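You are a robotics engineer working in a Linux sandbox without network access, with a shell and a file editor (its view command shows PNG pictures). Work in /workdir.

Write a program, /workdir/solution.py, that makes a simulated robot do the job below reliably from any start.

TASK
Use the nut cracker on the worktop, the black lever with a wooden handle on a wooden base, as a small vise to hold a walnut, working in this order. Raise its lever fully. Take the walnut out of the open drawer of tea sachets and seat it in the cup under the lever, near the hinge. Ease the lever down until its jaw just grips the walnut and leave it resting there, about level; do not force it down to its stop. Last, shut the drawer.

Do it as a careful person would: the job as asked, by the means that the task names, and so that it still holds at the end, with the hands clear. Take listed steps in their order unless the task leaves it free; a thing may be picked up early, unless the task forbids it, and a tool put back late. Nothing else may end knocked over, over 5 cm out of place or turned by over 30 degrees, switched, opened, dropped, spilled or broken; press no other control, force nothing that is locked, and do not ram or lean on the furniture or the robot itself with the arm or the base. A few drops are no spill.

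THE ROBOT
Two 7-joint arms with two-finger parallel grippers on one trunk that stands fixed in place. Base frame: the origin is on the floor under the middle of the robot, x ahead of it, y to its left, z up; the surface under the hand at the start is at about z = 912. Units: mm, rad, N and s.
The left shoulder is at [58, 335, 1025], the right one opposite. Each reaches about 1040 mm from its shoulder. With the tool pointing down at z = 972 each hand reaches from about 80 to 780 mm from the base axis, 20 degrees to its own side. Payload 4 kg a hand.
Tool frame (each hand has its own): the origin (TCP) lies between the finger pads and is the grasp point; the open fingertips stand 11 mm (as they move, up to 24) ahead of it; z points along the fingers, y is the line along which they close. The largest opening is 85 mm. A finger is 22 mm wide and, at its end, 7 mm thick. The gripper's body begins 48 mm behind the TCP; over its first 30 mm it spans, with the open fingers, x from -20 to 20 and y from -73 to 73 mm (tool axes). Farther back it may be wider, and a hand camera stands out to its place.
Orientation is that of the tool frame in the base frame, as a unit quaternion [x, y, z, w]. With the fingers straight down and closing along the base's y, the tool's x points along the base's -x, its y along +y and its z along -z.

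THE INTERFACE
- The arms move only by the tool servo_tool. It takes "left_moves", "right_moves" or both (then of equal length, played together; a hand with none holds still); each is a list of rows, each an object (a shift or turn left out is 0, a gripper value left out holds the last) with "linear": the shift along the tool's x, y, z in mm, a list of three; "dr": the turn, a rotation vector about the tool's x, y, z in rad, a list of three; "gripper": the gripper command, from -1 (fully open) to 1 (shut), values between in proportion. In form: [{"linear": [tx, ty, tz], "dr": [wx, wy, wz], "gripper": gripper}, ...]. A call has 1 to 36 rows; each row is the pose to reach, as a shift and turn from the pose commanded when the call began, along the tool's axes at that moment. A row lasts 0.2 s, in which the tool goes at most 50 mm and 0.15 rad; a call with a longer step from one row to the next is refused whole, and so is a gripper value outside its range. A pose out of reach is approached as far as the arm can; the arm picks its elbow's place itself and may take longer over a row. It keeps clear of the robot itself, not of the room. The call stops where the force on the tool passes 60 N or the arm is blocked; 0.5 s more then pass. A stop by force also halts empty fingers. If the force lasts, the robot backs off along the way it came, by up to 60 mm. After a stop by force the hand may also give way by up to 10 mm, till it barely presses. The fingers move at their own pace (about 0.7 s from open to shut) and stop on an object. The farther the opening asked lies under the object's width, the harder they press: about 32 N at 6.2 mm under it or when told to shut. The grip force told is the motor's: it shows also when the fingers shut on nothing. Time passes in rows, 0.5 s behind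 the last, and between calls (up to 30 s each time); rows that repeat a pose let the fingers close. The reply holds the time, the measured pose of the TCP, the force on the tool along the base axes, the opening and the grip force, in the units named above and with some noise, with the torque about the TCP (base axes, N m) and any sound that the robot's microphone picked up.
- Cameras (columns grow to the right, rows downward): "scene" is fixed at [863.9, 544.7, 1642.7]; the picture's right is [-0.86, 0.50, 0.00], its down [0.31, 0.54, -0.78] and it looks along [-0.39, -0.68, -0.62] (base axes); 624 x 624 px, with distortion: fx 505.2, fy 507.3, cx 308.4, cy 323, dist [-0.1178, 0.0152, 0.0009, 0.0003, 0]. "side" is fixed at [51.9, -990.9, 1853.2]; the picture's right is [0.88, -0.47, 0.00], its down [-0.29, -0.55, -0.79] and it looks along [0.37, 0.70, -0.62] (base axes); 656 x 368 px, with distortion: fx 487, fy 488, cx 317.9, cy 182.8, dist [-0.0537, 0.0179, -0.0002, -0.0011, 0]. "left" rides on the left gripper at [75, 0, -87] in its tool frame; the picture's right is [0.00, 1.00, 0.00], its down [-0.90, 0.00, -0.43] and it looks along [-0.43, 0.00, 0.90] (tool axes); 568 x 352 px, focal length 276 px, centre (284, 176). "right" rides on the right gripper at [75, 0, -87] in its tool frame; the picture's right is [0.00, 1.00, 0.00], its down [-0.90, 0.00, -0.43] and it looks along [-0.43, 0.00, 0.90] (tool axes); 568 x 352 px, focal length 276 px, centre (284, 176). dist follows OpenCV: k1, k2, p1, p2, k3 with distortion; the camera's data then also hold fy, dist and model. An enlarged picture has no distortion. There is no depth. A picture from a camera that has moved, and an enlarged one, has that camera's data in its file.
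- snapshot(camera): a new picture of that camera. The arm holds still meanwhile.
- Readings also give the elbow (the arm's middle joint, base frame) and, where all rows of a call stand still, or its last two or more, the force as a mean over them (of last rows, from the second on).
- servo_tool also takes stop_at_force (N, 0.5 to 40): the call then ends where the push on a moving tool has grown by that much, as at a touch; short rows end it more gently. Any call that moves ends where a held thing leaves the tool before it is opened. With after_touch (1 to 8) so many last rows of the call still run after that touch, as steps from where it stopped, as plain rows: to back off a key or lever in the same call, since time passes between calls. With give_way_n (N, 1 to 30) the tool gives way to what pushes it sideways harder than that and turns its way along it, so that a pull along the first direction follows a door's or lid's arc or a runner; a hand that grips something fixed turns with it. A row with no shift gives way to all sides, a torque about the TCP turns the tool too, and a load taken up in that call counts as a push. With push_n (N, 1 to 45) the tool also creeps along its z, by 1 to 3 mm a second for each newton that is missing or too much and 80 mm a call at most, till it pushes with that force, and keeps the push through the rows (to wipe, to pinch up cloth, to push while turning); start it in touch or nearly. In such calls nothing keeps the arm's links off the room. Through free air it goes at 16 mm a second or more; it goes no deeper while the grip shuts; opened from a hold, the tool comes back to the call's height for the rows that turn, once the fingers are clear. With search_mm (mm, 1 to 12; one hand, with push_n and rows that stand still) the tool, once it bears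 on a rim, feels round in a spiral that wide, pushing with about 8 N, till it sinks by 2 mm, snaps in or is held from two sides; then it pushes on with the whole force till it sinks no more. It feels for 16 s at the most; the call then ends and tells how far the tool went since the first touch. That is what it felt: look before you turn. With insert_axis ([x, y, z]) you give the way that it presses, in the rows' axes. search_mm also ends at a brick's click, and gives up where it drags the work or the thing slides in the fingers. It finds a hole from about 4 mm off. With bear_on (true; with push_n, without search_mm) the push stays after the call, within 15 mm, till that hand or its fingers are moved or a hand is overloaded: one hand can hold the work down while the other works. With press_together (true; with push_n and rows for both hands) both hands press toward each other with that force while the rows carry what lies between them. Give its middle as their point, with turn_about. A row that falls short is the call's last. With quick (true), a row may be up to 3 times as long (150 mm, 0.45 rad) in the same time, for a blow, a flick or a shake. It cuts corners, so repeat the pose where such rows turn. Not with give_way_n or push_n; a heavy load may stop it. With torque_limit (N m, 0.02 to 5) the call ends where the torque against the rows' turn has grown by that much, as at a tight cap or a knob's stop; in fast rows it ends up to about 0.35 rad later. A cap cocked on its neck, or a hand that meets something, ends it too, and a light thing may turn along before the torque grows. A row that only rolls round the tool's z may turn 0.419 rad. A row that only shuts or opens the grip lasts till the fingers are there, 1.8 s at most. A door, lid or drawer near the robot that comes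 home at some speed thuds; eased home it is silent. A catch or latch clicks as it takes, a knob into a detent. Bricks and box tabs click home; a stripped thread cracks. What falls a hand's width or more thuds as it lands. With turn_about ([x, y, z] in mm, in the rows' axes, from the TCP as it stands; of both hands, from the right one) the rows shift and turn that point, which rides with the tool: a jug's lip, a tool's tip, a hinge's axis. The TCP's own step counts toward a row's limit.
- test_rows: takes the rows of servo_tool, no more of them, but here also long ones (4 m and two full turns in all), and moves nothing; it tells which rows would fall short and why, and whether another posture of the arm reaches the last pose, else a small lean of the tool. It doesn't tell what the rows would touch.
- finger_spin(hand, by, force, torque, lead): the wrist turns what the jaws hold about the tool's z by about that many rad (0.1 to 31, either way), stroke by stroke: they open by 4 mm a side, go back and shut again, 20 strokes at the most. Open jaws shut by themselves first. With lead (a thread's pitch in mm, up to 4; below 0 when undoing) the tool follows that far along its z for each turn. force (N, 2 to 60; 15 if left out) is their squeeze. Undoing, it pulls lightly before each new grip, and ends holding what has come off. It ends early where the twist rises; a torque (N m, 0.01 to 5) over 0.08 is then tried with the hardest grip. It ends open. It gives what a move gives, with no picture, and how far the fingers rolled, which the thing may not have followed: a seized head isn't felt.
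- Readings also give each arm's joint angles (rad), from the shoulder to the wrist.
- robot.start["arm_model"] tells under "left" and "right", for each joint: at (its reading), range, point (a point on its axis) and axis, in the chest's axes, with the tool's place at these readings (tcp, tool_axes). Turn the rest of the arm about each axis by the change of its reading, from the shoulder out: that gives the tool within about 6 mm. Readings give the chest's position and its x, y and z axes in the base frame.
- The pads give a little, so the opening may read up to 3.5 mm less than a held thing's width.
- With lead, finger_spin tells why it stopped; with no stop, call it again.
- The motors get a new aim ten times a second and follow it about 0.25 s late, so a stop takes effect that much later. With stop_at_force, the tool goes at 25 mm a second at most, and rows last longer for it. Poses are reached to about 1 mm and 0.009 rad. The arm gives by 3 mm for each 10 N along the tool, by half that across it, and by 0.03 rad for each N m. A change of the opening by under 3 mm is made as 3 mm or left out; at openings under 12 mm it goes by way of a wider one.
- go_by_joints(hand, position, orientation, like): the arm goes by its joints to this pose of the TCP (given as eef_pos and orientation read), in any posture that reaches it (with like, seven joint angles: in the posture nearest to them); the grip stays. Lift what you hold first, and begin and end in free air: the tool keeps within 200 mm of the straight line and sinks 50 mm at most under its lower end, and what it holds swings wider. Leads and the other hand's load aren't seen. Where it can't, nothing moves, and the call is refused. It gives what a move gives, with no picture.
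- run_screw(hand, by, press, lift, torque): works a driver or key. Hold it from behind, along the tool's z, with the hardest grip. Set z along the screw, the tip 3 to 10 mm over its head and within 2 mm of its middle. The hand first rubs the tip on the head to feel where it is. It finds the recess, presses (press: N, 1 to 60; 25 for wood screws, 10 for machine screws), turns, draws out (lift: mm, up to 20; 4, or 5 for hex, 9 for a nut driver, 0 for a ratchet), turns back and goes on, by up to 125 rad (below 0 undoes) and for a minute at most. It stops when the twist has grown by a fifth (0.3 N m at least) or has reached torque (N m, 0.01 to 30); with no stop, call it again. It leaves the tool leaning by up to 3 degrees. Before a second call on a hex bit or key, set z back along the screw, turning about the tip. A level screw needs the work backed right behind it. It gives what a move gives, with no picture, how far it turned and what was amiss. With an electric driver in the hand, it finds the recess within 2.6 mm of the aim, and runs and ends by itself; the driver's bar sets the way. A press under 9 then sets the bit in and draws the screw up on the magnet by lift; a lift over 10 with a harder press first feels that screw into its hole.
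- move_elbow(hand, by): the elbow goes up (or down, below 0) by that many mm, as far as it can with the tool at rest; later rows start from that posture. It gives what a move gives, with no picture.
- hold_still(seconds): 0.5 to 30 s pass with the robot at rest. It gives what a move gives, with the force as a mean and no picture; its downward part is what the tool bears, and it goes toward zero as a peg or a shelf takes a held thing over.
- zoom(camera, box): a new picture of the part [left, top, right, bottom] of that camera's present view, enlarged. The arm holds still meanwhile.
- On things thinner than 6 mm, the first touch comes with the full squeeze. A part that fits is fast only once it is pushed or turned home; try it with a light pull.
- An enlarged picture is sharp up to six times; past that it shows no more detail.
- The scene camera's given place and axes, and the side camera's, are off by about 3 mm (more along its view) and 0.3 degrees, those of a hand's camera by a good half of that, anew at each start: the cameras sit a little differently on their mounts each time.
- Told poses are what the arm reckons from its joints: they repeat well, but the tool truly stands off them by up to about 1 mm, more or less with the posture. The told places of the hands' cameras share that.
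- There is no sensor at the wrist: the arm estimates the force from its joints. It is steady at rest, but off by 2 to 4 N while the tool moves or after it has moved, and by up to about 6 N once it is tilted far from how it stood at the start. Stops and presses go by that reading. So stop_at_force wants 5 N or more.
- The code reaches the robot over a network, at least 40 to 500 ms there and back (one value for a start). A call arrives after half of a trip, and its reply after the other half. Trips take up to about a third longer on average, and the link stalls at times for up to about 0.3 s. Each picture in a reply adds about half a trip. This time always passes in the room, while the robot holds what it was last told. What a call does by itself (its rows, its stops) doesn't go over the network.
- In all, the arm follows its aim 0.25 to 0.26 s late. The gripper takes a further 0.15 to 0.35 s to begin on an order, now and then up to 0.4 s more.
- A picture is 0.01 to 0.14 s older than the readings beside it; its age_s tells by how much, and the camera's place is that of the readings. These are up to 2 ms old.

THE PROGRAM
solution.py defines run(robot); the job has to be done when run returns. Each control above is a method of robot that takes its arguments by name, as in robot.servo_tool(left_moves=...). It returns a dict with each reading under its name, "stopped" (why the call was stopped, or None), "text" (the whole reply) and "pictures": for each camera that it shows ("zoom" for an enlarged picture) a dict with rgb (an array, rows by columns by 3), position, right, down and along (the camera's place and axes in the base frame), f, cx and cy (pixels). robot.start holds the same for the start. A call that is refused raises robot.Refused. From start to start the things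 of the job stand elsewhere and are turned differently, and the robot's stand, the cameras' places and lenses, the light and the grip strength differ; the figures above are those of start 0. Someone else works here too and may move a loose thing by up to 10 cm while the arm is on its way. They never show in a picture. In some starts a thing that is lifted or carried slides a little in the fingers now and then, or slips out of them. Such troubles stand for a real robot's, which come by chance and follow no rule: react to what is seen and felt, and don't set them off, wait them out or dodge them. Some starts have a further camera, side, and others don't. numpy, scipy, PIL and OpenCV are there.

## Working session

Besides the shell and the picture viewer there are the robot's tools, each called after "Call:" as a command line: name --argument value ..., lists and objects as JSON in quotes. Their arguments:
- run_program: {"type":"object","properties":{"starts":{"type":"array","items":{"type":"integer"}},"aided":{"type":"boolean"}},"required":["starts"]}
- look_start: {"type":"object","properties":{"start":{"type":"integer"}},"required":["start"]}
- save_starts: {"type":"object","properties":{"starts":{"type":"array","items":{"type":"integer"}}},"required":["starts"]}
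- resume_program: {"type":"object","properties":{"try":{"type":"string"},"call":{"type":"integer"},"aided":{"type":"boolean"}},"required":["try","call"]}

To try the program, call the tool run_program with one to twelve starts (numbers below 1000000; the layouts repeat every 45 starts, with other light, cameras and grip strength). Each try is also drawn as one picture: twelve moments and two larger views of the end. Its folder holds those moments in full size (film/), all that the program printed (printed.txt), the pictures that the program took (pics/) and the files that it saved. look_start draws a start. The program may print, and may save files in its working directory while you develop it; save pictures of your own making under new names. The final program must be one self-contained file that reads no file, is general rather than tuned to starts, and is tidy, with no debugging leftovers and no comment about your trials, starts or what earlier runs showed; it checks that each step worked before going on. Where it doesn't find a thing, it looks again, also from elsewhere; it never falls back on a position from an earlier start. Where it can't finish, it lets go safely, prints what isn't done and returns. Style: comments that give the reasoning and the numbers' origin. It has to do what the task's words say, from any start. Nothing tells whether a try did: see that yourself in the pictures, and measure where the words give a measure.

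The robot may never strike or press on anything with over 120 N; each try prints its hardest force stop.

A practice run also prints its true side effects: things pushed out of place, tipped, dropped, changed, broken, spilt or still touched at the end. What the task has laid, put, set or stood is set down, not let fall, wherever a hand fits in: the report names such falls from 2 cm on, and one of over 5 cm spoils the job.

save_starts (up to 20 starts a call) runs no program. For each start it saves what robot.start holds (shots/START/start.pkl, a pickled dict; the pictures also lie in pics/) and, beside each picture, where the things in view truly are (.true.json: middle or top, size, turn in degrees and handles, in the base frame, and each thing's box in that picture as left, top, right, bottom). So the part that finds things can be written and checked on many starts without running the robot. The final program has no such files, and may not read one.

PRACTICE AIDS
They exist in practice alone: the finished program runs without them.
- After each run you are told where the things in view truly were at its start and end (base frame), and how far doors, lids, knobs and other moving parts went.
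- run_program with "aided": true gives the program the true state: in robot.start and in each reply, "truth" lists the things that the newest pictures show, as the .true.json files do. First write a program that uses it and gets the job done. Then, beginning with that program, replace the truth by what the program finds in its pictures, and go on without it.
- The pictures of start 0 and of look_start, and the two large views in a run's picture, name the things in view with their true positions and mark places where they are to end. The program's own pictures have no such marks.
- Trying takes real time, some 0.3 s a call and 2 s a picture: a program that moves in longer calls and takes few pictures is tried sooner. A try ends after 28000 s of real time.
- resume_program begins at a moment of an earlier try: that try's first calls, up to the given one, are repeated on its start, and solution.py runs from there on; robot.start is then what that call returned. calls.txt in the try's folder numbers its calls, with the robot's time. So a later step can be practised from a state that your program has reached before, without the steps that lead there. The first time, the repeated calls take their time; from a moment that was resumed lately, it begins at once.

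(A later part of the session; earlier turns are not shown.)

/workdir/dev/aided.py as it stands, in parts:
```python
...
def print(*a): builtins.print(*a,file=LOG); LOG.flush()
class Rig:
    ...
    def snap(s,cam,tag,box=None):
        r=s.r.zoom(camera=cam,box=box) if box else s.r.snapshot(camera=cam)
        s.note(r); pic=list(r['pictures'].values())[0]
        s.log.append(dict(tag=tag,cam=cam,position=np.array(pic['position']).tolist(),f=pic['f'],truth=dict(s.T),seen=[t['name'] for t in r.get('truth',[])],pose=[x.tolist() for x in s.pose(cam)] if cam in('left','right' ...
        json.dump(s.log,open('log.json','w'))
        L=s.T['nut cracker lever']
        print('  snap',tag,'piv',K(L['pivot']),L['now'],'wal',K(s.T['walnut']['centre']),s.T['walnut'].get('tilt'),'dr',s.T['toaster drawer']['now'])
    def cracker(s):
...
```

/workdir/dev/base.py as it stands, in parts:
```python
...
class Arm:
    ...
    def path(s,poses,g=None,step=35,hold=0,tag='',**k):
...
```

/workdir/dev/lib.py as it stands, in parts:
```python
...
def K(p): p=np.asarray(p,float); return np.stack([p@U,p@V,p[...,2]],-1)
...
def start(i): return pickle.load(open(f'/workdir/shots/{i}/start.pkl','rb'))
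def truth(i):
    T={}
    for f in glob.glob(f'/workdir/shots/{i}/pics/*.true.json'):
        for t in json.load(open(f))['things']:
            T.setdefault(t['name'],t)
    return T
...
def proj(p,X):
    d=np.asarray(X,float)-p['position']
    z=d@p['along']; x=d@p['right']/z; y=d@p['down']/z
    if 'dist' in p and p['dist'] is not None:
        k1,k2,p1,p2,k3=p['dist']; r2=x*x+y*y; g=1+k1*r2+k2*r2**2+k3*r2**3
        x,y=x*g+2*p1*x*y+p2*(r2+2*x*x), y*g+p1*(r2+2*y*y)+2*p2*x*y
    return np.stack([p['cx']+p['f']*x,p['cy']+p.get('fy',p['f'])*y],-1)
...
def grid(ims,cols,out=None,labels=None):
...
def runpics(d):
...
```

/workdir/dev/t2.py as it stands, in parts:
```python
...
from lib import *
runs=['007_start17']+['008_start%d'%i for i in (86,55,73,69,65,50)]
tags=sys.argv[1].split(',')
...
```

View /workdir/dev/o.png

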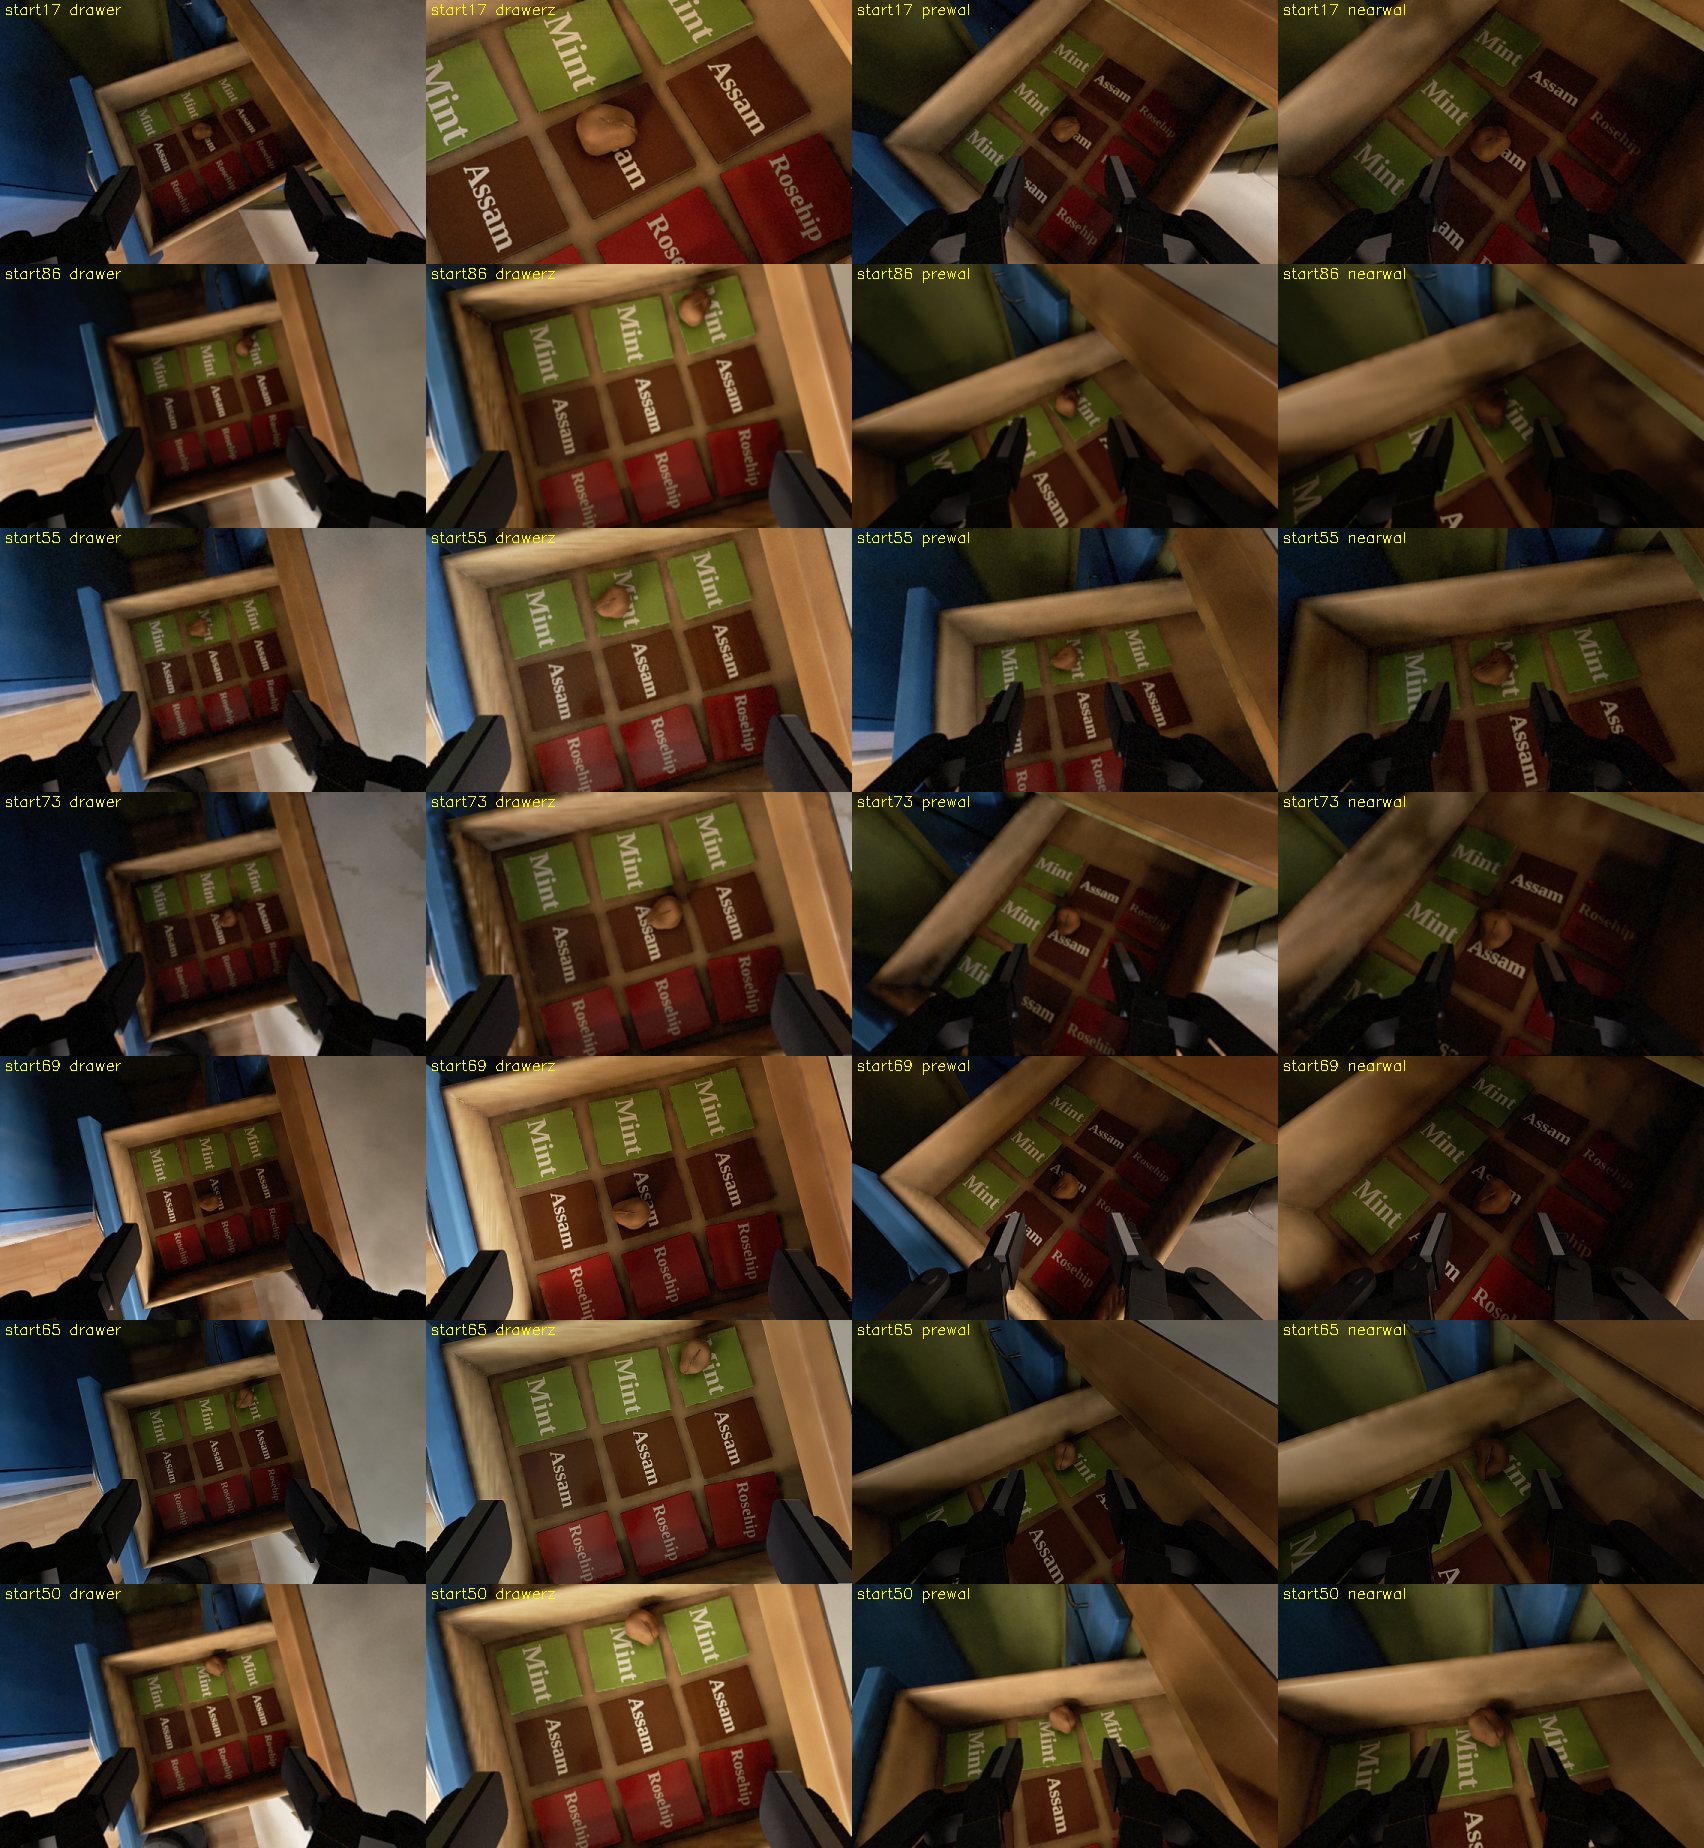

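```bash
cd /workdir; cat > dev/t3.py <<'E'
import sys; sys.path.insert(0,'dev')
from lib import *
runs=['007_start17']+['008_start%d'%i for i in (86,55,73,69,65,50)]
import matplotlib
E
python3 dev/t3.py 2>&1 | tail -1; cat > dev/t3.py <<'E'
import sys; sys.path.insert(0,'dev')
from lib import *
runs=['007_start17']+['008_start%d'%i for i in (86,55,73,69,65,50)]
ims=[]
for r in runs:
    P=runpics('runs/'+r); p=P['drawerz']; T=p['truth']
    D=np.array(T['toaster drawer']['centre']); D[2]=0; W=np.array(T['walnut']['centre'])
    im=cv2.GaussianBlur(p['rgb'].astype(np.float32),(0,0),1.5)+4
    L=np.log(im); rg=L[...,0]-L[...,1]; gb=L[...,1]-L[...,2]; lum=L.mean(-1)
    def at(X,k=4):
        c,rr=np.round(proj(p,X)).astype(int)
        if not(k<=c<568-k and k<=rr<352-k): return '   -             '
        s=(slice(rr-k,rr+k+1),slice(c-k,c+k+1)); return '%5.2f %5.2f %4.2f '%(np.median(rg[s]),np.median(gb[s]),np.median(lum[s]))
    f=lambda du,dv,z=750:D+du*U+dv*V+z*Z
    print(r[4:],p['rgb'].shape,'wal',at(W,8),'| gap',at(f(-72,36)),at(f(9,-36)),'| assam',at(f(-130,0)),at(f(68,0)),'| mint',at(f(-130,72)),'| rose',at(f(-50,-60)),'| wall',at(f(-50,113,790)))
    n=lambda x,a,b:np.repeat((np.clip((x-a)/(b-a),0,1)*255).astype(np.uint8)[...,None],3,2)
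    for x in (p['rgb'],n(rg,0,1),n(gb,0,1),n(lum,2.5,5)): ims.append(cv2.resize(x,(426,264),interpolation=cv2.INTER_AREA))
grid(ims,4,'dev/o.png')
E
python3 dev/t3.py
```

```text
ModuleNotFoundError: No module named 'matplotlib'
start17 (352, 568, 3) wal  0.57  0.77 4.09  | gap  0.41  0.60 4.28   0.44  0.69 4.24  | assam  0.77  0.93 3.18   1.10  0.93 2.90  | mint    -              | rose  1.81  0.45 3.24  | wall    -             
start86 (352, 568, 3) wal  0.56  0.77 4.14  | gap  0.44  0.74 4.09   0.43  0.76 4.09  | assam  0.67  0.69 2.97   1.01  1.02 3.02  | mint -0.08  1.46 3.45  | rose  1.70  0.45 3.22  | wall  0.29  0.52 4.85 
start55 (352, 568, 3) wal  0.53  0.69 4.12  | gap  0.38  0.55 4.24   0.38  0.59 4.24  | assam  0.52  0.55 3.59   1.09  0.88 2.80  | mint -0.12  1.02 4.10  | rose  1.21  0.26 3.68  | wall  0.27  0.50 4.85 
start73 (352, 568, 3) wal  0.58  0.81 3.83  | gap  0.44  0.74 3.89   0.44  0.75 3.86  | assam  0.64  0.50 2.83   1.02  0.91 2.84  | mint -0.15  1.32 3.41  | rose  1.80  0.23 2.99  | wall  0.31  0.44 4.70 
start69 (352, 568, 3) wal  0.63  0.85 3.71  | gap  0.45  0.67 4.08   0.47  0.78 3.84  | assam  0.80  1.09 3.47   1.15  0.59 2.51  | mint -0.04  1.32 4.10  | rose  1.84  0.19 2.72  | wall  0.43  0.69 4.49 
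start65 (352, 568, 3) wal  0.47  0.66 4.05  | gap  0.36  0.63 4.03   0.31  0.57 4.12  | assam  0.49  0.55 3.43   0.97  0.93 2.85  | mint -0.16  1.18 3.77  | rose  1.40  0.27 3.43  | wall  0.24  0.50 4.72 
start50 (352, 568, 3) wal  0.49  0.63 4.43  | gap  0.41  0.65 4.37   0.41  0.67 4.31  | assam  0.65  0.76 3.30   0.92  1.21 3.23  | mint -0.08  1.27 3.88  | rose  1.54  0.41 3.52  | wall  0.20  0.46 5.07 
```

View /workdir/dev/o.png

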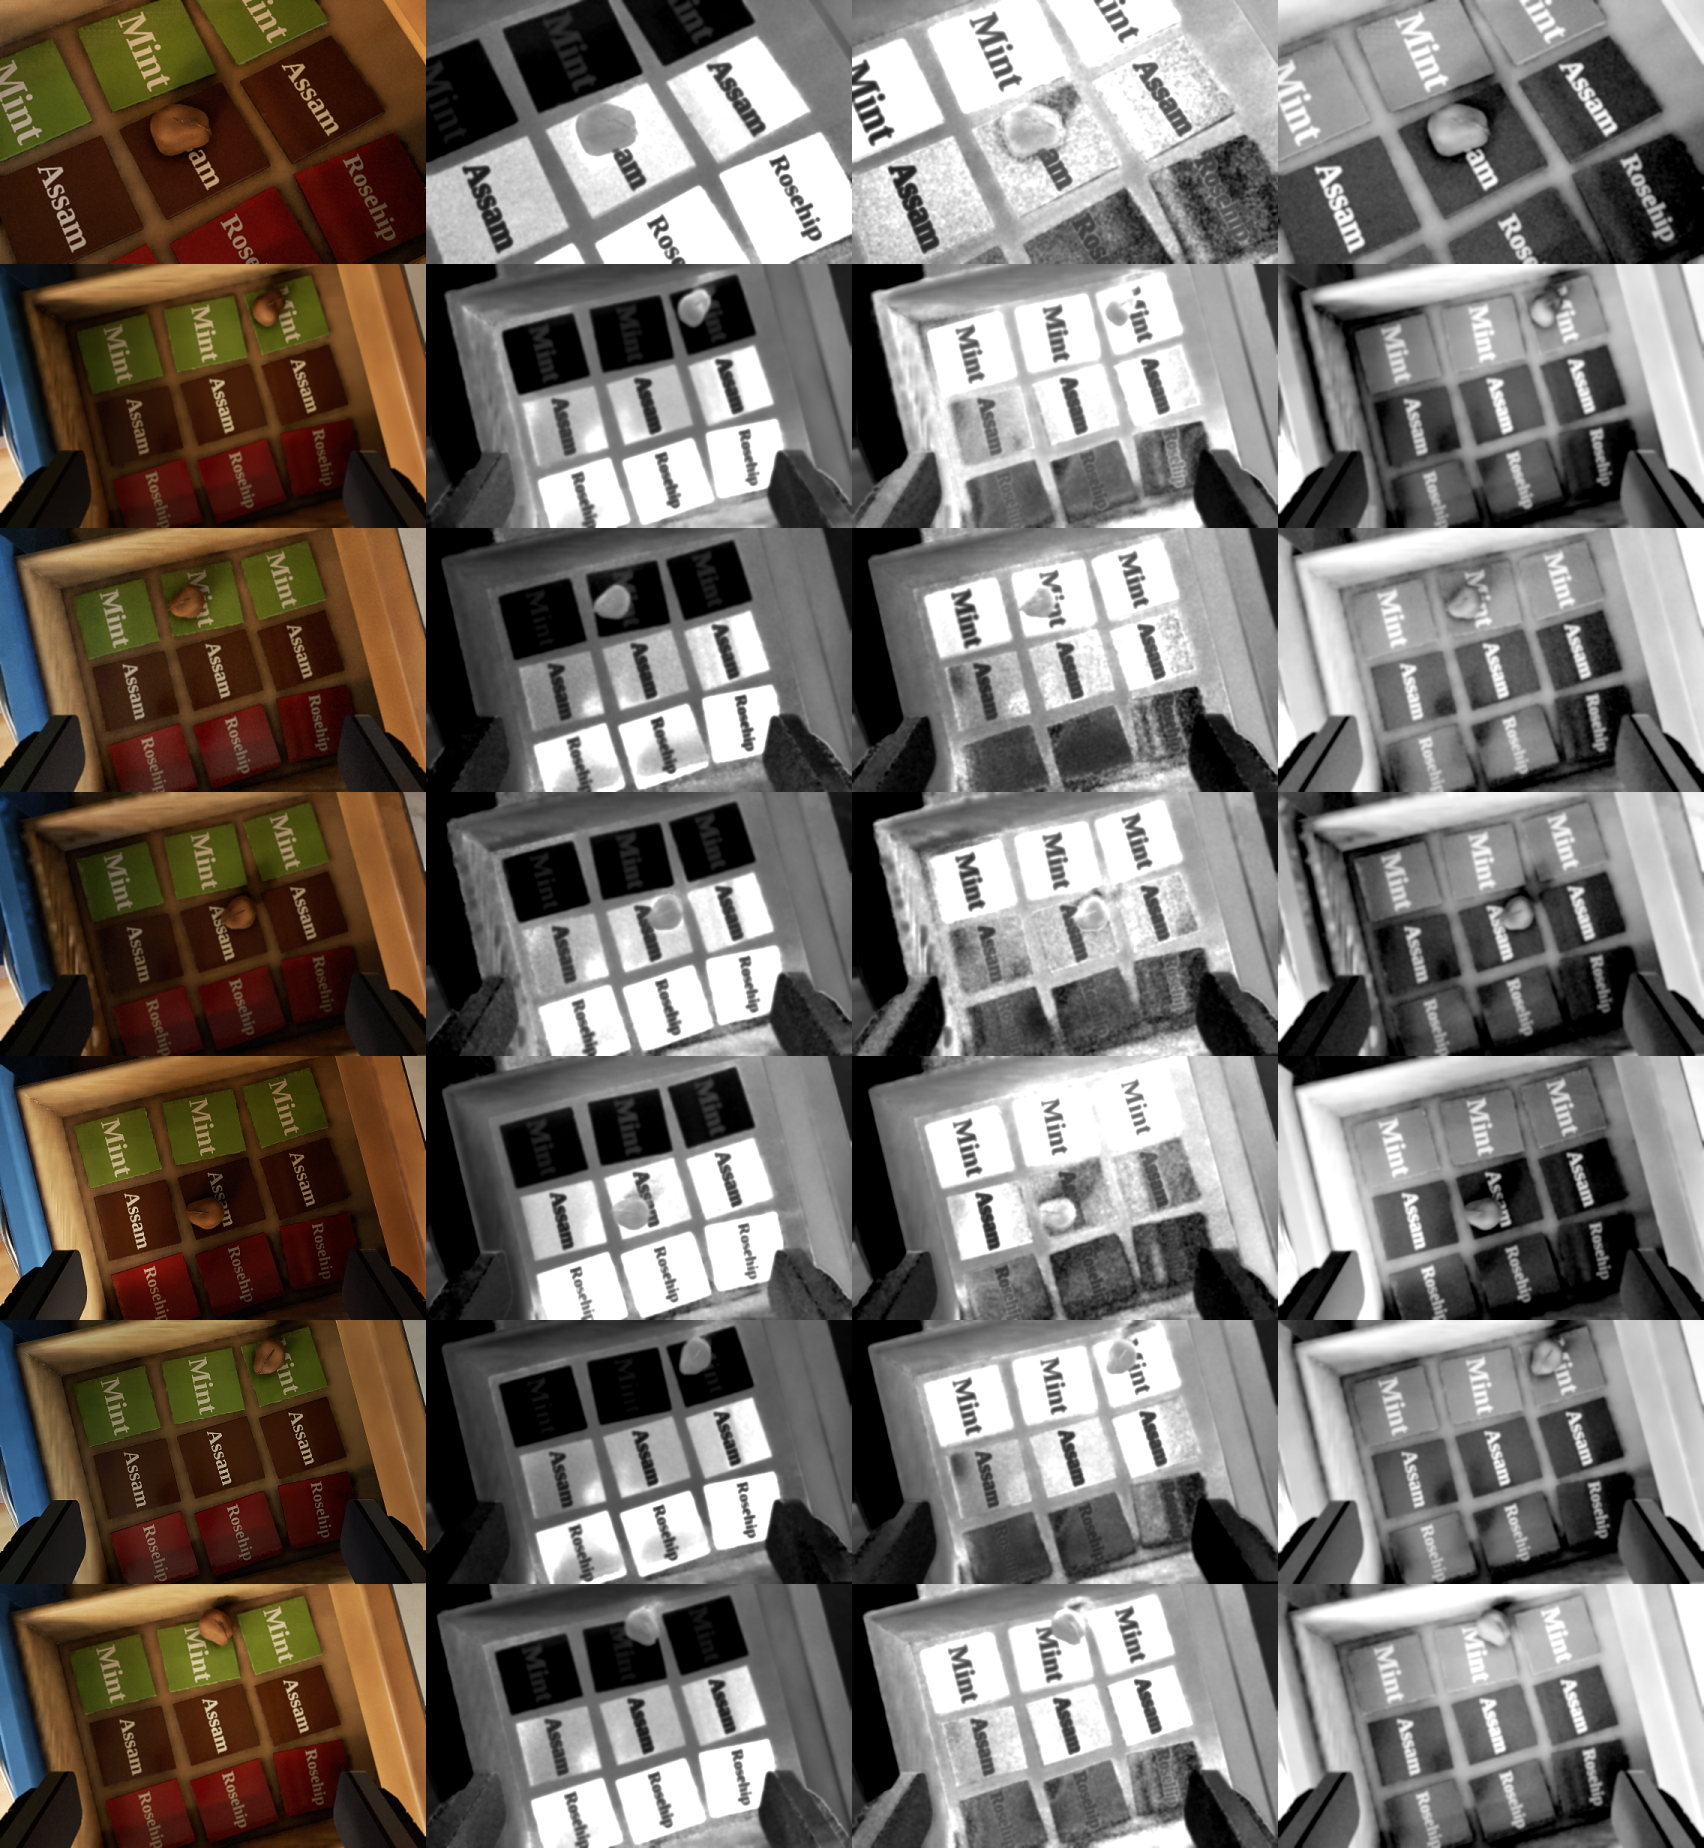

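```bash
cd /workdir; cat > dev/t3.py <<'E'
import sys; sys.path.insert(0,'dev')
from lib import *
S={}
for i in range(45):
    s=start(i);T=truth(i); piv=np.array(T['nut cracker lever']['pivot']); D=np.array(T['toaster drawer']['centre']);D[2]=0
    for cam in('scene','right','side','left'):
        p=s['pictures'][cam]
        L=np.log(cv2.GaussianBlur(p['rgb'].astype(np.float32),(0,0),0.8)+4); F=np.dstack([L.mean(-1),L[...,0]-L[...,1],L[...,1]-L[...,2]])
        def at(X):
            X=np.array(X); q=np.floor(proj(p,X)).astype(int); ok=(q[:,0]>=0)&(q[:,1]>=0)&(q[:,0]<F.shape[1])&(q[:,1]<F.shape[0])&((X-p['position'])@p['along']>0)
            return np.median(F[q[ok,1],q[ok,0]],0) if ok.sum()>=len(X)/2 else np.full(3,np.nan)
        f=lambda a,b,z:np.r_[(piv+a*U+b*V)[:2],z]
        g=lambda du,dv,z:D+du*U+dv*V+z*Z
        top=at([f(a,b,912) for a in(-200,-140,-80,-20) for b in(-80,80)])
        M=dict(base=at([f(a,b,932) for a in(-240,-190,-140,-90) for b in(-36,36)]),bar=at([f(-r,0,975-0.1*r) for r in(30,60,90,120)]),handle=at([f(-r,0,975-0.1*r) for r in(175,195,215,235)]),
          strip=at([g(52,dv,912) for dv in(-100,-50,0,50,100)]),mint=at([g(du,dv,750) for du in(-130,-95,-50,-15) for dv in(60,85)]),rose=at([g(du,dv,750) for du in(-130,-95,-50,-15) for dv in(-60,-85)]),front=at([g(-181,dv,836) for dv in(-100,-50,0,50,100)]))
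        S.setdefault((cam,'top'),[]).append(top)
        for k,v in M.items(): S.setdefault((cam,k),[]).append(v-top if cam!='left' else v)
for k,v in S.items():
    v=np.array(v); ok=~np.isnan(v[:,0])
    if ok.sum()>3: print(k,ok.sum(),*[np.round(np.percentile(v[ok,c],[5,50,95]),2) for c in range(3)])
E
python3 dev/t3.py; python3 dev/t2.py look,side29,side80b,side0
```

```text
('scene', 'top') 45 [4.32 4.82 5.23] [0.   0.08 0.19] [0.   0.08 0.23]
('scene', 'base') 45 [-0.84 -0.55 -0.27] [0.16 0.23 0.31] [0.16 0.3  0.44]
('scene', 'bar') 45 [-2.99 -1.57 -0.62] [-0.07 -0.01  0.17] [-0.19 -0.07  0.01]
('scene', 'handle') 45 [-1.65 -0.82  0.31] [0.05 0.26 0.4 ] [0.17 0.43 0.7 ]
('scene', 'strip') 45 [-1.8  -0.89 -0.14] [0.19 0.39 0.57] [0.06 0.45 0.86]
('scene', 'mint') 45 [-1.95 -1.41 -0.5 ] [-0.15 -0.1   0.14] [0.37 0.96 1.38]
('scene', 'rose') 45 [-2.47 -2.03 -0.33] [0.28 1.23 1.55] [-0.05  0.11  0.31]
('scene', 'front') 45 [-1.01 -0.68 -0.04] [-0.64 -0.52 -0.24] [-0.52 -0.44 -0.31]
('right', 'top') 45 [4.07 4.68 4.99] [0.04 0.1  0.2 ] [0.04 0.13 0.28]
('right', 'base') 45 [-0.67 -0.49 -0.14] [0.12 0.34 0.38] [0.17 0.54 0.67]
('right', 'bar') 45 [-1.7  -1.39 -0.93] [-0.09 -0.01  0.05] [-0.19 -0.09 -0.  ]
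('right', 'handle') 45 [-0.49  0.4   0.82] [-0.02  0.05  0.11] [-0.02  0.14  0.22]
('right', 'strip') 45 [-1.83 -0.83 -0.17] [-0.16 -0.03  0.34] [-0.26 -0.1   0.49]
('right', 'mint') 45 [-1.91 -1.41 -0.96] [-0.18 -0.11 -0.05] [0.48 1.21 1.41]
('right', 'rose') 45 [-0.62 -0.19  0.43] [0.13 0.25 0.53] [0.23 0.35 0.44]
('right', 'front') 40 [-0.99 -0.58 -0.22] [-0.91 -0.69 -0.61] [-0.62 -0.54 -0.47]
('side', 'top') 45 [4.2  4.77 5.2 ] [0.01 0.09 0.16] [0.03 0.11 0.23]
('side', 'base') 45 [-0.71 -0.53 -0.28] [0.19 0.33 0.38] [0.17 0.54 0.66]
('side', 'bar') 45 [-1.95 -1.67 -1.04] [-0.04  0.02  0.07] [-0.15 -0.06  0.  ]
('side', 'handle') 45 [-0.47  0.27  0.49] [0.04 0.1  0.22] [0.14 0.21 0.35]
('side', 'strip') 45 [-2.27 -1.1  -0.14] [-0.04  0.32  0.49] [-0.11  0.61  0.89]
('side', 'mint') 45 [-2.09 -1.51 -1.19] [-0.17 -0.11 -0.01] [0.47 1.18 1.37]
('side', 'rose') 45 [-2.26 -0.7   0.21] [0.15 0.57 1.32] [-0.11  0.29  0.47]
('side', 'front') 45 [-1.33 -0.76  0.28] [-0.78 -0.66 -0.07] [-0.63 -0.52 -0.1 ]
('left', 'strip') 45 [3.   3.63 4.23] [0.11 0.31 0.53] [0.08 0.31 0.73]
('left', 'mint') 45 [3.11 3.37 3.77] [-0.1  -0.02  0.07] [1.27 1.48 1.64]
('left', 'rose') 45 [2.39 2.94 3.6 ] [0.   0.45 1.75] [-0.18  0.03  0.25]
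('left', 'front') 45 [3.89 4.21 4.51] [-0.69 -0.59 -0.51] [-0.47 -0.39 -0.31]
```

View /workdir/dev/o.png

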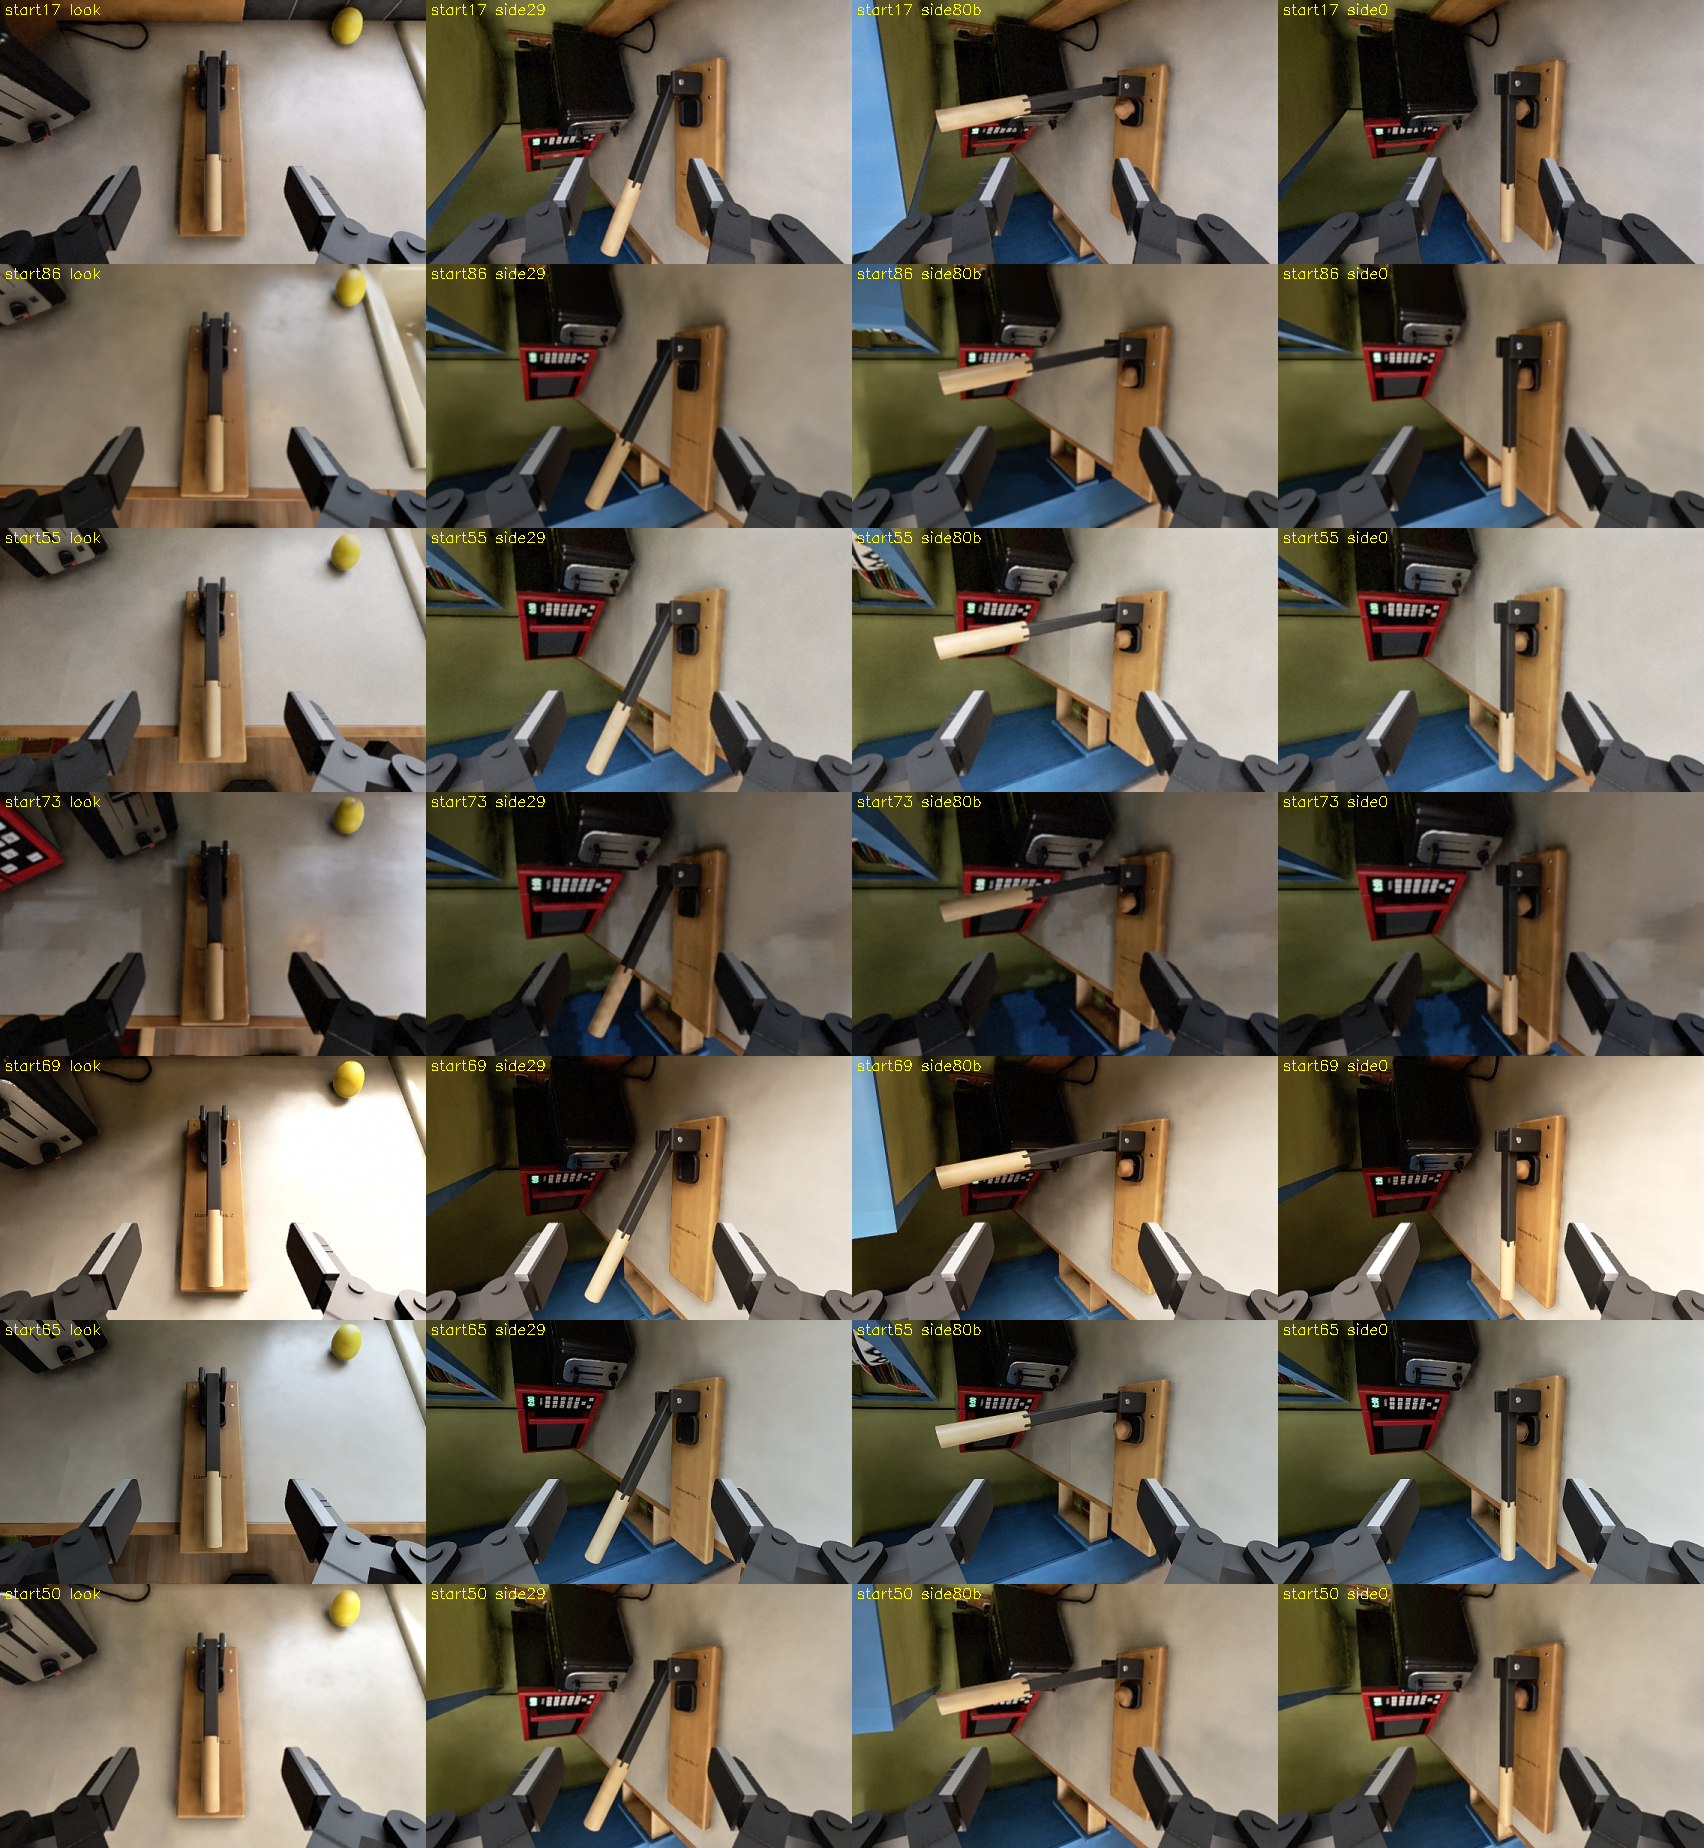

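```bash
cd /workdir; cat > dev/see.py <<'E'
import cv2
import numpy as np
from scipy.spatial import ConvexHull
from scipy.spatial.transform import Rotation

X, Y, Z = np.eye(3)
WORKTOP = 912.0

def unit(v):
    return np.asarray(v, float) / np.linalg.norm(v, axis=-1, keepdims=True)

def turn(axis, degrees):
    return Rotation.from_rotvec(unit(axis) * np.radians(degrees)).as_matrix()

def box(x0, x1, y0, y1, z0, z1):
    return np.array([[x, y, z] for x in (x0, x1) for y in (y0, y1) for z in (z0, z1)], float)

def ring(n):
    angle = np.arange(n) * 2 * np.pi / n
    return np.stack([np.cos(angle), np.sin(angle)], 1)

def fingertip(width):
    return 11 + 13 * np.sqrt(max(0.0, 1 - (width / 85) ** 2))

def finger_solids(width):
    end, inner = fingertip(width), width / 2
    pad = np.r_[box(-11, 11, inner, inner + 7, end - 8, end), box(-11, 11, inner, inner + 14, end - 40, end - 14)]
    link = np.r_[box(-19, 19, inner - 2, inner + 24, end - 45, end - 36), box(-20, 20, 5, 73, -65, -60)]
    return [part * [1, side, 1] for side in (1, -1) for part in (pad, link)]

BRIGHT, RED, YELLOW = np.diag([0.4, 1, 1])
WARM = (RED + YELLOW) / 2 ** 0.5

class View:
    def __init__(self, picture, fingers=()):
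        rgb = np.asarray(picture["rgb"], np.float32)
        f = picture["f"]
        lens = np.array([[f, 0, picture["cx"] - 0.5], [0, picture.get("fy", f), picture["cy"] - 0.5], [0, 0, 1]])
        r, g, b = cv2.split(np.log(cv2.GaussianBlur(rgb, (0, 0), 1.0) + 5))
        self.colour = cv2.merge([(r + g + b) / 3, r - g, g - b])
        if picture.get("dist") is not None:
            wider = lens * [0.9, 0.9, 1]
            maps = cv2.initUndistortRectifyMap(lens, np.array(picture["dist"], float), None, wider, r.shape[::-1], cv2.CV_32FC1)
            self.colour, lens = cv2.remap(self.colour, *maps, cv2.INTER_LINEAR, borderValue=(np.nan,) * 3), wider
        self.eye = np.array(picture["position"], float)
        self.matrix = lens @ np.array([picture["right"], picture["down"], picture["along"]], float)
        self.focal = lens[0, 0]
        hidden = np.zeros(r.shape, np.uint8)
        for solid in fingers:
            outline = cv2.convexHull(self.pixels(solid).round().astype(np.int32))
            cv2.fillConvexPoly(hidden, outline, 1)
            cv2.polylines(hidden, [outline], True, 1, int(2 * 2.5 * self.focal / 120))
        self.colour[hidden > 0] = np.nan

    def pixels(self, points):
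        h = (points - self.eye) @ self.matrix.T
        return h[..., :2] / np.maximum(h[..., 2:], 1.0)

    def rays(self, pixels):
        return unit(np.concatenate([pixels, np.ones_like(pixels[..., :1])], -1) @ np.linalg.inv(self.matrix).T)

    def at(self, pixels):
        flat = np.float32(pixels).reshape(-1, pixels.shape[-2], 2)
        return cv2.remap(self.colour, flat, None, cv2.INTER_LINEAR, borderValue=(np.nan,) * 3).reshape(pixels.shape[:-1] + (3,))

class Thing:
    def __init__(self, x, y, heading, joint):
        self.state = np.array([x, y, heading, joint], float)
        self.origin, self.axes, self.joint = np.array([x, y, WORKTOP]), turn(Z, heading), joint
        self.rear, self.left = self.axes[:, 0], self.axes[:, 1]
    def point(self, *local):
        return self.origin + np.squeeze(np.array(local, float)) @ self.axes.T

class Cracker(Thing):
    PIVOT = 63.0
    def lever(self, local):
        return np.array(local, float) @ turn(Y, self.joint).T + self.PIVOT * Z
    def solids(self):
        handle = [[x, 12 * c, 12 * s] for x in (-255, -155) for c, s in ring(16)]
        return [(box(-263, 32, -50, 50, 0, 20), WARM),
                (box(-68, -22, -23, 23, 20, 31), -BRIGHT),
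                (box(-17, 16, 14, 22, 20, 78), -BRIGHT),
                (box(-17, 16, -22, -14, 20, 78), -BRIGHT),
                (self.lever(box(-155, 10, -11, 11, -9, 9)), -BRIGHT),
                (self.lever(handle), BRIGHT)]
    MIDDLE = np.array([-115., 0, 0])
    def contrasts(self):
        run = np.linspace(-200, 15, 6)
        bar = [self.lever([-r, 0, 0]) for r in (5, 45, 90, 135)]
        handle = [self.lever([-r, 0, 0]) for r in (172, 195, 215, 238)]
        return [(WARM / 0.3, [([x, 37, 20], [x, 75, 0]) for x in run]),
                (WARM / 0.3, [([x, -37, 20], [x, -75, 0]) for x in run]),
                (BRIGHT / 0.3, [([x, y, 0], [x, y / 6, 30]) for x in (-55, -30, 0) for y in (-75, 75)]),
                (BRIGHT / 0.25, [([x, y, 0], p) for p, x, y in zip(bar, run[::-1], (75, -75, 75, -75))]),
                (BRIGHT / 0.25, list(zip(handle, bar[::-1])))]

class Drawer(Thing):
    MIDDLE = np.array([-100., 0, 0])
    def solids(self):
        out = -self.joint * X
        return [(box(20, 39, -137, 137, -180, -76) + out, -WARM),
                (box(40, 500, 113, 123, -170, -88) + out, BRIGHT),
                (box(40, 500, -123, -113, -170, -88) + out, BRIGHT),
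                (box(0, 28, -400, 400, -44, 0), BRIGHT),
                (box(28, 600, -400, 400, -44, 0), -WARM)]
    def contrasts(self):
        rows = np.array([80, 118, 161, 199]) - self.joint
        across = (-110, -55, 0, 55, 110)
        return [(RED / 0.5, [([x, 0, -162], [x, 72, -162]) for x in rows]),
                (RED / 0.8, [([x, -72, -162], [x, 72, -162]) for x in rows]),
                (YELLOW / 0.6, [([x, 72, -162], [x, -72, -162]) for x in rows]),
                (WARM / 0.8, [([65 - self.joint, y, -100], [30 - self.joint, y, -78]) for y in across]),
                (WARM / 0.3, [([12, 2 * y, 0], [55, 2 * y, 0]) for y in across])]

def search(views, guess, span, swing, step=7.0):
    n = int(2 * span / step) + 1
    corner = guess.point(guess.MIDDLE) - [span, span, 0]
    best, found = -1.0, None
    tests = [([(v, np.float32(v.colour @ quality)) for v in views], np.array(pairs, float) - guess.MIDDLE) for quality, pairs in guess.contrasts()]
    def probe(view, image, point):
        warp = view.matrix @ np.stack([step * X, step * Y, corner + point - view.eye], 1)
        return cv2.warpPerspective(image, warp, (n, n), flags=cv2.WARP_INVERSE_MAP | cv2.INTER_NEAREST, borderValue=np.nan)
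    for heading in guess.state[2] + np.arange(-swing, swing + 1, 5):
        axes = turn(Z, heading)
        marks = []
        for images, pairs in tests:
            per_view = []
            for view, image in images:
                gap = np.array([probe(view, image, p) - probe(view, image, q) for p, q in pairs @ axes.T])
                seen = np.isfinite(gap)
                per_view.append(np.where(seen, gap.clip(-1, 1), 0).sum(0) / np.maximum(seen.sum(0), 0.6 * len(pairs)))
            marks.append(np.sort(per_view, 0)[-2:].mean(0).clip(0.02))
        score = cv2.blur(np.prod(marks, 0) ** (1 / len(marks)), (2, 2), anchor=(0, 0))
        row, column = np.unravel_index(score.argmax(), score.shape)
        if score[row, column] > best:
            origin = corner + step * np.array([column + 0.5, row + 0.5, 0]) - axes @ guess.MIDDLE
            best, found = score[row, column], type(guess)(*origin[:2], heading, guess.joint)
    return found, best
E
cat > dev/tc.py <<'E'
import sys,time; sys.path.insert(0,'dev')
from lib import start,truth,K,U,V,grid,gamma
from see import *
def views(s,cams):
    out=[]
    for c in cams:
        fing=()
        if c in('left','right'):
            R=Rotation.from_quat(s[c+'_orientation']).as_matrix(); p=np.array(s[c+'_eef_pos'])
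            fing=[f@R.T+p for f in finger_solids(s[c+'_width'])]
        out.append(View(s['pictures'][c],fing))
    return out
if __name__=='__main__':
  cams=sys.argv[1].split(',')
  for i in eval(sys.argv[2]):
    s=start(i);T=truth(i); vs=views(s,cams); t=time.time()
    piv=np.array(T['nut cracker lever']['pivot']); D=np.array(T['toaster drawer']['centre'])+39*U
    c,sc=search(vs,Cracker(615,0,0,-6),500,175); t1=time.time()-t
    d,sd=search(vs,Drawer(600,0,0,250),500,175)
    print(i,'cr',K(c.origin-piv)[:2].round(),c.state[2]+45,'%.2f'%sc,'| dr',K(d.origin-D)[:2].round(),d.state[2]+45,'%.2f'%sd,'t %.1f'%t1,flush=True)
E
python3 dev/tc.py scene,right,left "range(0,6)"
```

```text
0 cr [-2. -0.] 0.0 0.84 | dr [4. 6.] 0.0 0.99 t 1.9
1 cr [-300. -247.] -85.0 0.61 | dr [4. 6.] 0.0 0.76 t 1.8
2 cr [-309. -246.] -85.0 0.75 | dr [4. 6.] 0.0 0.78 t 1.8
3 cr [-7.  5.] 0.0 0.77 | dr [-2. 12.] -5.0 0.62 t 1.8
4 cr [-9. 11.] 5.0 0.82 | dr [-1. 21.] 0.0 0.89 t 1.9
5 cr [-6. 11.] 5.0 0.83 | dr [ -1. -19.] 0.0 0.83 t 2.0
```

```bash
cd /workdir; python3 - <<'E'
import re
s=open('dev/see.py').read()
i=s.index('def search(')
s=s[:i]+'''def search(views, guess, span, swing, step=7.0):
    n = int(2 * span / step) + 1
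    corner = guess.point(guess.MIDDLE) - [span, span, 0]
    tests = [(quality, np.array(pairs, float) - guess.MIDDLE) for quality, pairs in guess.contrasts()]
    images = [[np.float32(view.colour @ quality) for quality, _ in tests] for view in views]
    def probe(view, image, point):
        warp = view.matrix @ np.stack([step * X, step * Y, corner + point - view.eye], 1)
        return cv2.warpPerspective(image, warp, (n, n), flags=cv2.WARP_INVERSE_MAP | cv2.INTER_NEAREST, borderValue=np.nan)
    def mark(view, image, pairs):
        gap = np.array([probe(view, image, p) - probe(view, image, q) for p, q in pairs])
        seen = np.isfinite(gap)
        return (np.where(seen, gap.clip(-1, 1), 0).sum(0) / np.maximum(seen.sum(0), 0.6 * len(pairs))).clip(0.02)
    best, found = -1.0, None
    for heading in guess.state[2] + np.arange(-swing, swing + 1, 5):
        axes = turn(Z, heading)
        per_view = [np.prod([mark(view, image, pairs @ axes.T) for image, (_, pairs) in zip(own, tests)], 0) ** (2 / len(tests))
                    for view, own in zip(views, images)]
        score = cv2.blur(np.sum(per_view, 0), (2, 2), anchor=(0, 0))
        row, column = np.unravel_index(score.argmax(), score.shape)
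        if score[row, column] > best:
            origin = corner + step * np.array([column + 0.5, row + 0.5, 0]) - axes @ guess.MIDDLE
            best, found = score[row, column], type(guess)(*origin[:2], heading, guess.joint)
    return found, best
'''
open('dev/see.py','w').write(s)
E
cat > dev/t3.py <<'E'
import sys; sys.path.insert(0,'dev')
from tc import *
def marks(v,th):
    out=[]
    for q,pairs in th.contrasts():
        P=th.point(np.array(pairs,float)); c=v.at(v.pixels(P))@q; g=(c[:,0]-c[:,1]); ok=np.isfinite(g)
        out.append(np.where(ok,g.clip(-1,1),0).sum()/max(ok.sum(),0.6*len(g)))
    return out
if __name__=='__main__':
  S={}
  for i in range(45):
    s=start(i);T=truth(i); cams=['scene','right','left','side']; vs=views(s,cams)
    piv=np.array(T['nut cracker lever']['pivot']); D=np.array(T['toaster drawer']['centre'])+39*U
    for c,v in zip(cams,vs):
        S.setdefault(('cr',c),[]).append(marks(v,Cracker(*piv[:2],-45,-6)))
        S.setdefault(('dr',c),[]).append(marks(v,Drawer(*D[:2],-45,250)))
  for k in sorted(S):
    print(k,*[np.round(np.percentile(S[k],q,axis=0),2) for q in(10,50,90)])
E
python3 dev/t3.py;  python3 dev/tc.py scene,right,left "range(0,6)"
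```

```text
('cr', 'left') [0. 0. 0. 0. 0.] [0. 0. 0. 0. 0.] [0. 0. 0. 0. 0.]
('cr', 'right') [0.16 0.83 0.46 0.42 0.33] [0.97 1.   0.84 1.   1.  ] [1. 1. 1. 1. 1.]
('cr', 'scene') [0.49 0.16 0.48 0.3  0.23] [0.84 0.32 0.93 0.97 0.87] [0.97 0.78 1.   1.   1.  ]
('cr', 'side') [0.02 0.54 0.66 0.61 1.  ] [0.67 1.   0.98 0.98 1.  ] [0.93 1.   1.   1.   1.  ]
('dr', 'left') [0.69 0.44 0.36 0.98 0.  ] [0.76 0.47 0.39 1.   0.33] [0.96 0.98 1.   1.   0.33]
('dr', 'right') [0.43 0.18 0.42 0.4  0.  ] [0.83 0.35 0.83 1.   0.33] [1.   0.46 1.   1.   0.33]
('dr', 'scene') [0.54 0.71 0.75 0.85 0.42] [0.99 1.   1.   1.   1.  ] [1. 1. 1. 1. 1.]
('dr', 'side') [0.71 0.25 0.51 0.54 0.4 ] [0.98 0.46 0.9  1.   1.  ] [1. 1. 1. 1. 1.]
0 cr [-12.   0.] 0.0 1.39 | dr [ 4. -4.] 0.0 2.41 t 1.5
1 cr [-305. -252.] -95.0 0.74 | dr [4. 6.] 0.0 1.10 t 1.5
2 cr [-309. -246.] -85.0 1.10 | dr [ 4. -4.] 0.0 1.15 t 1.5
3 cr [-7.  5.] 5.0 0.98 | dr [-6.  6.] 0.0 0.73 t 1.6
4 cr [6. 6.] 0.0 1.20 | dr [ -1. -19.] 0.0 1.52 t 1.6
5 cr [-45.  11.] 5.0 1.25 | dr [-1. -9.] 0.0 1.41 t 1.6
```

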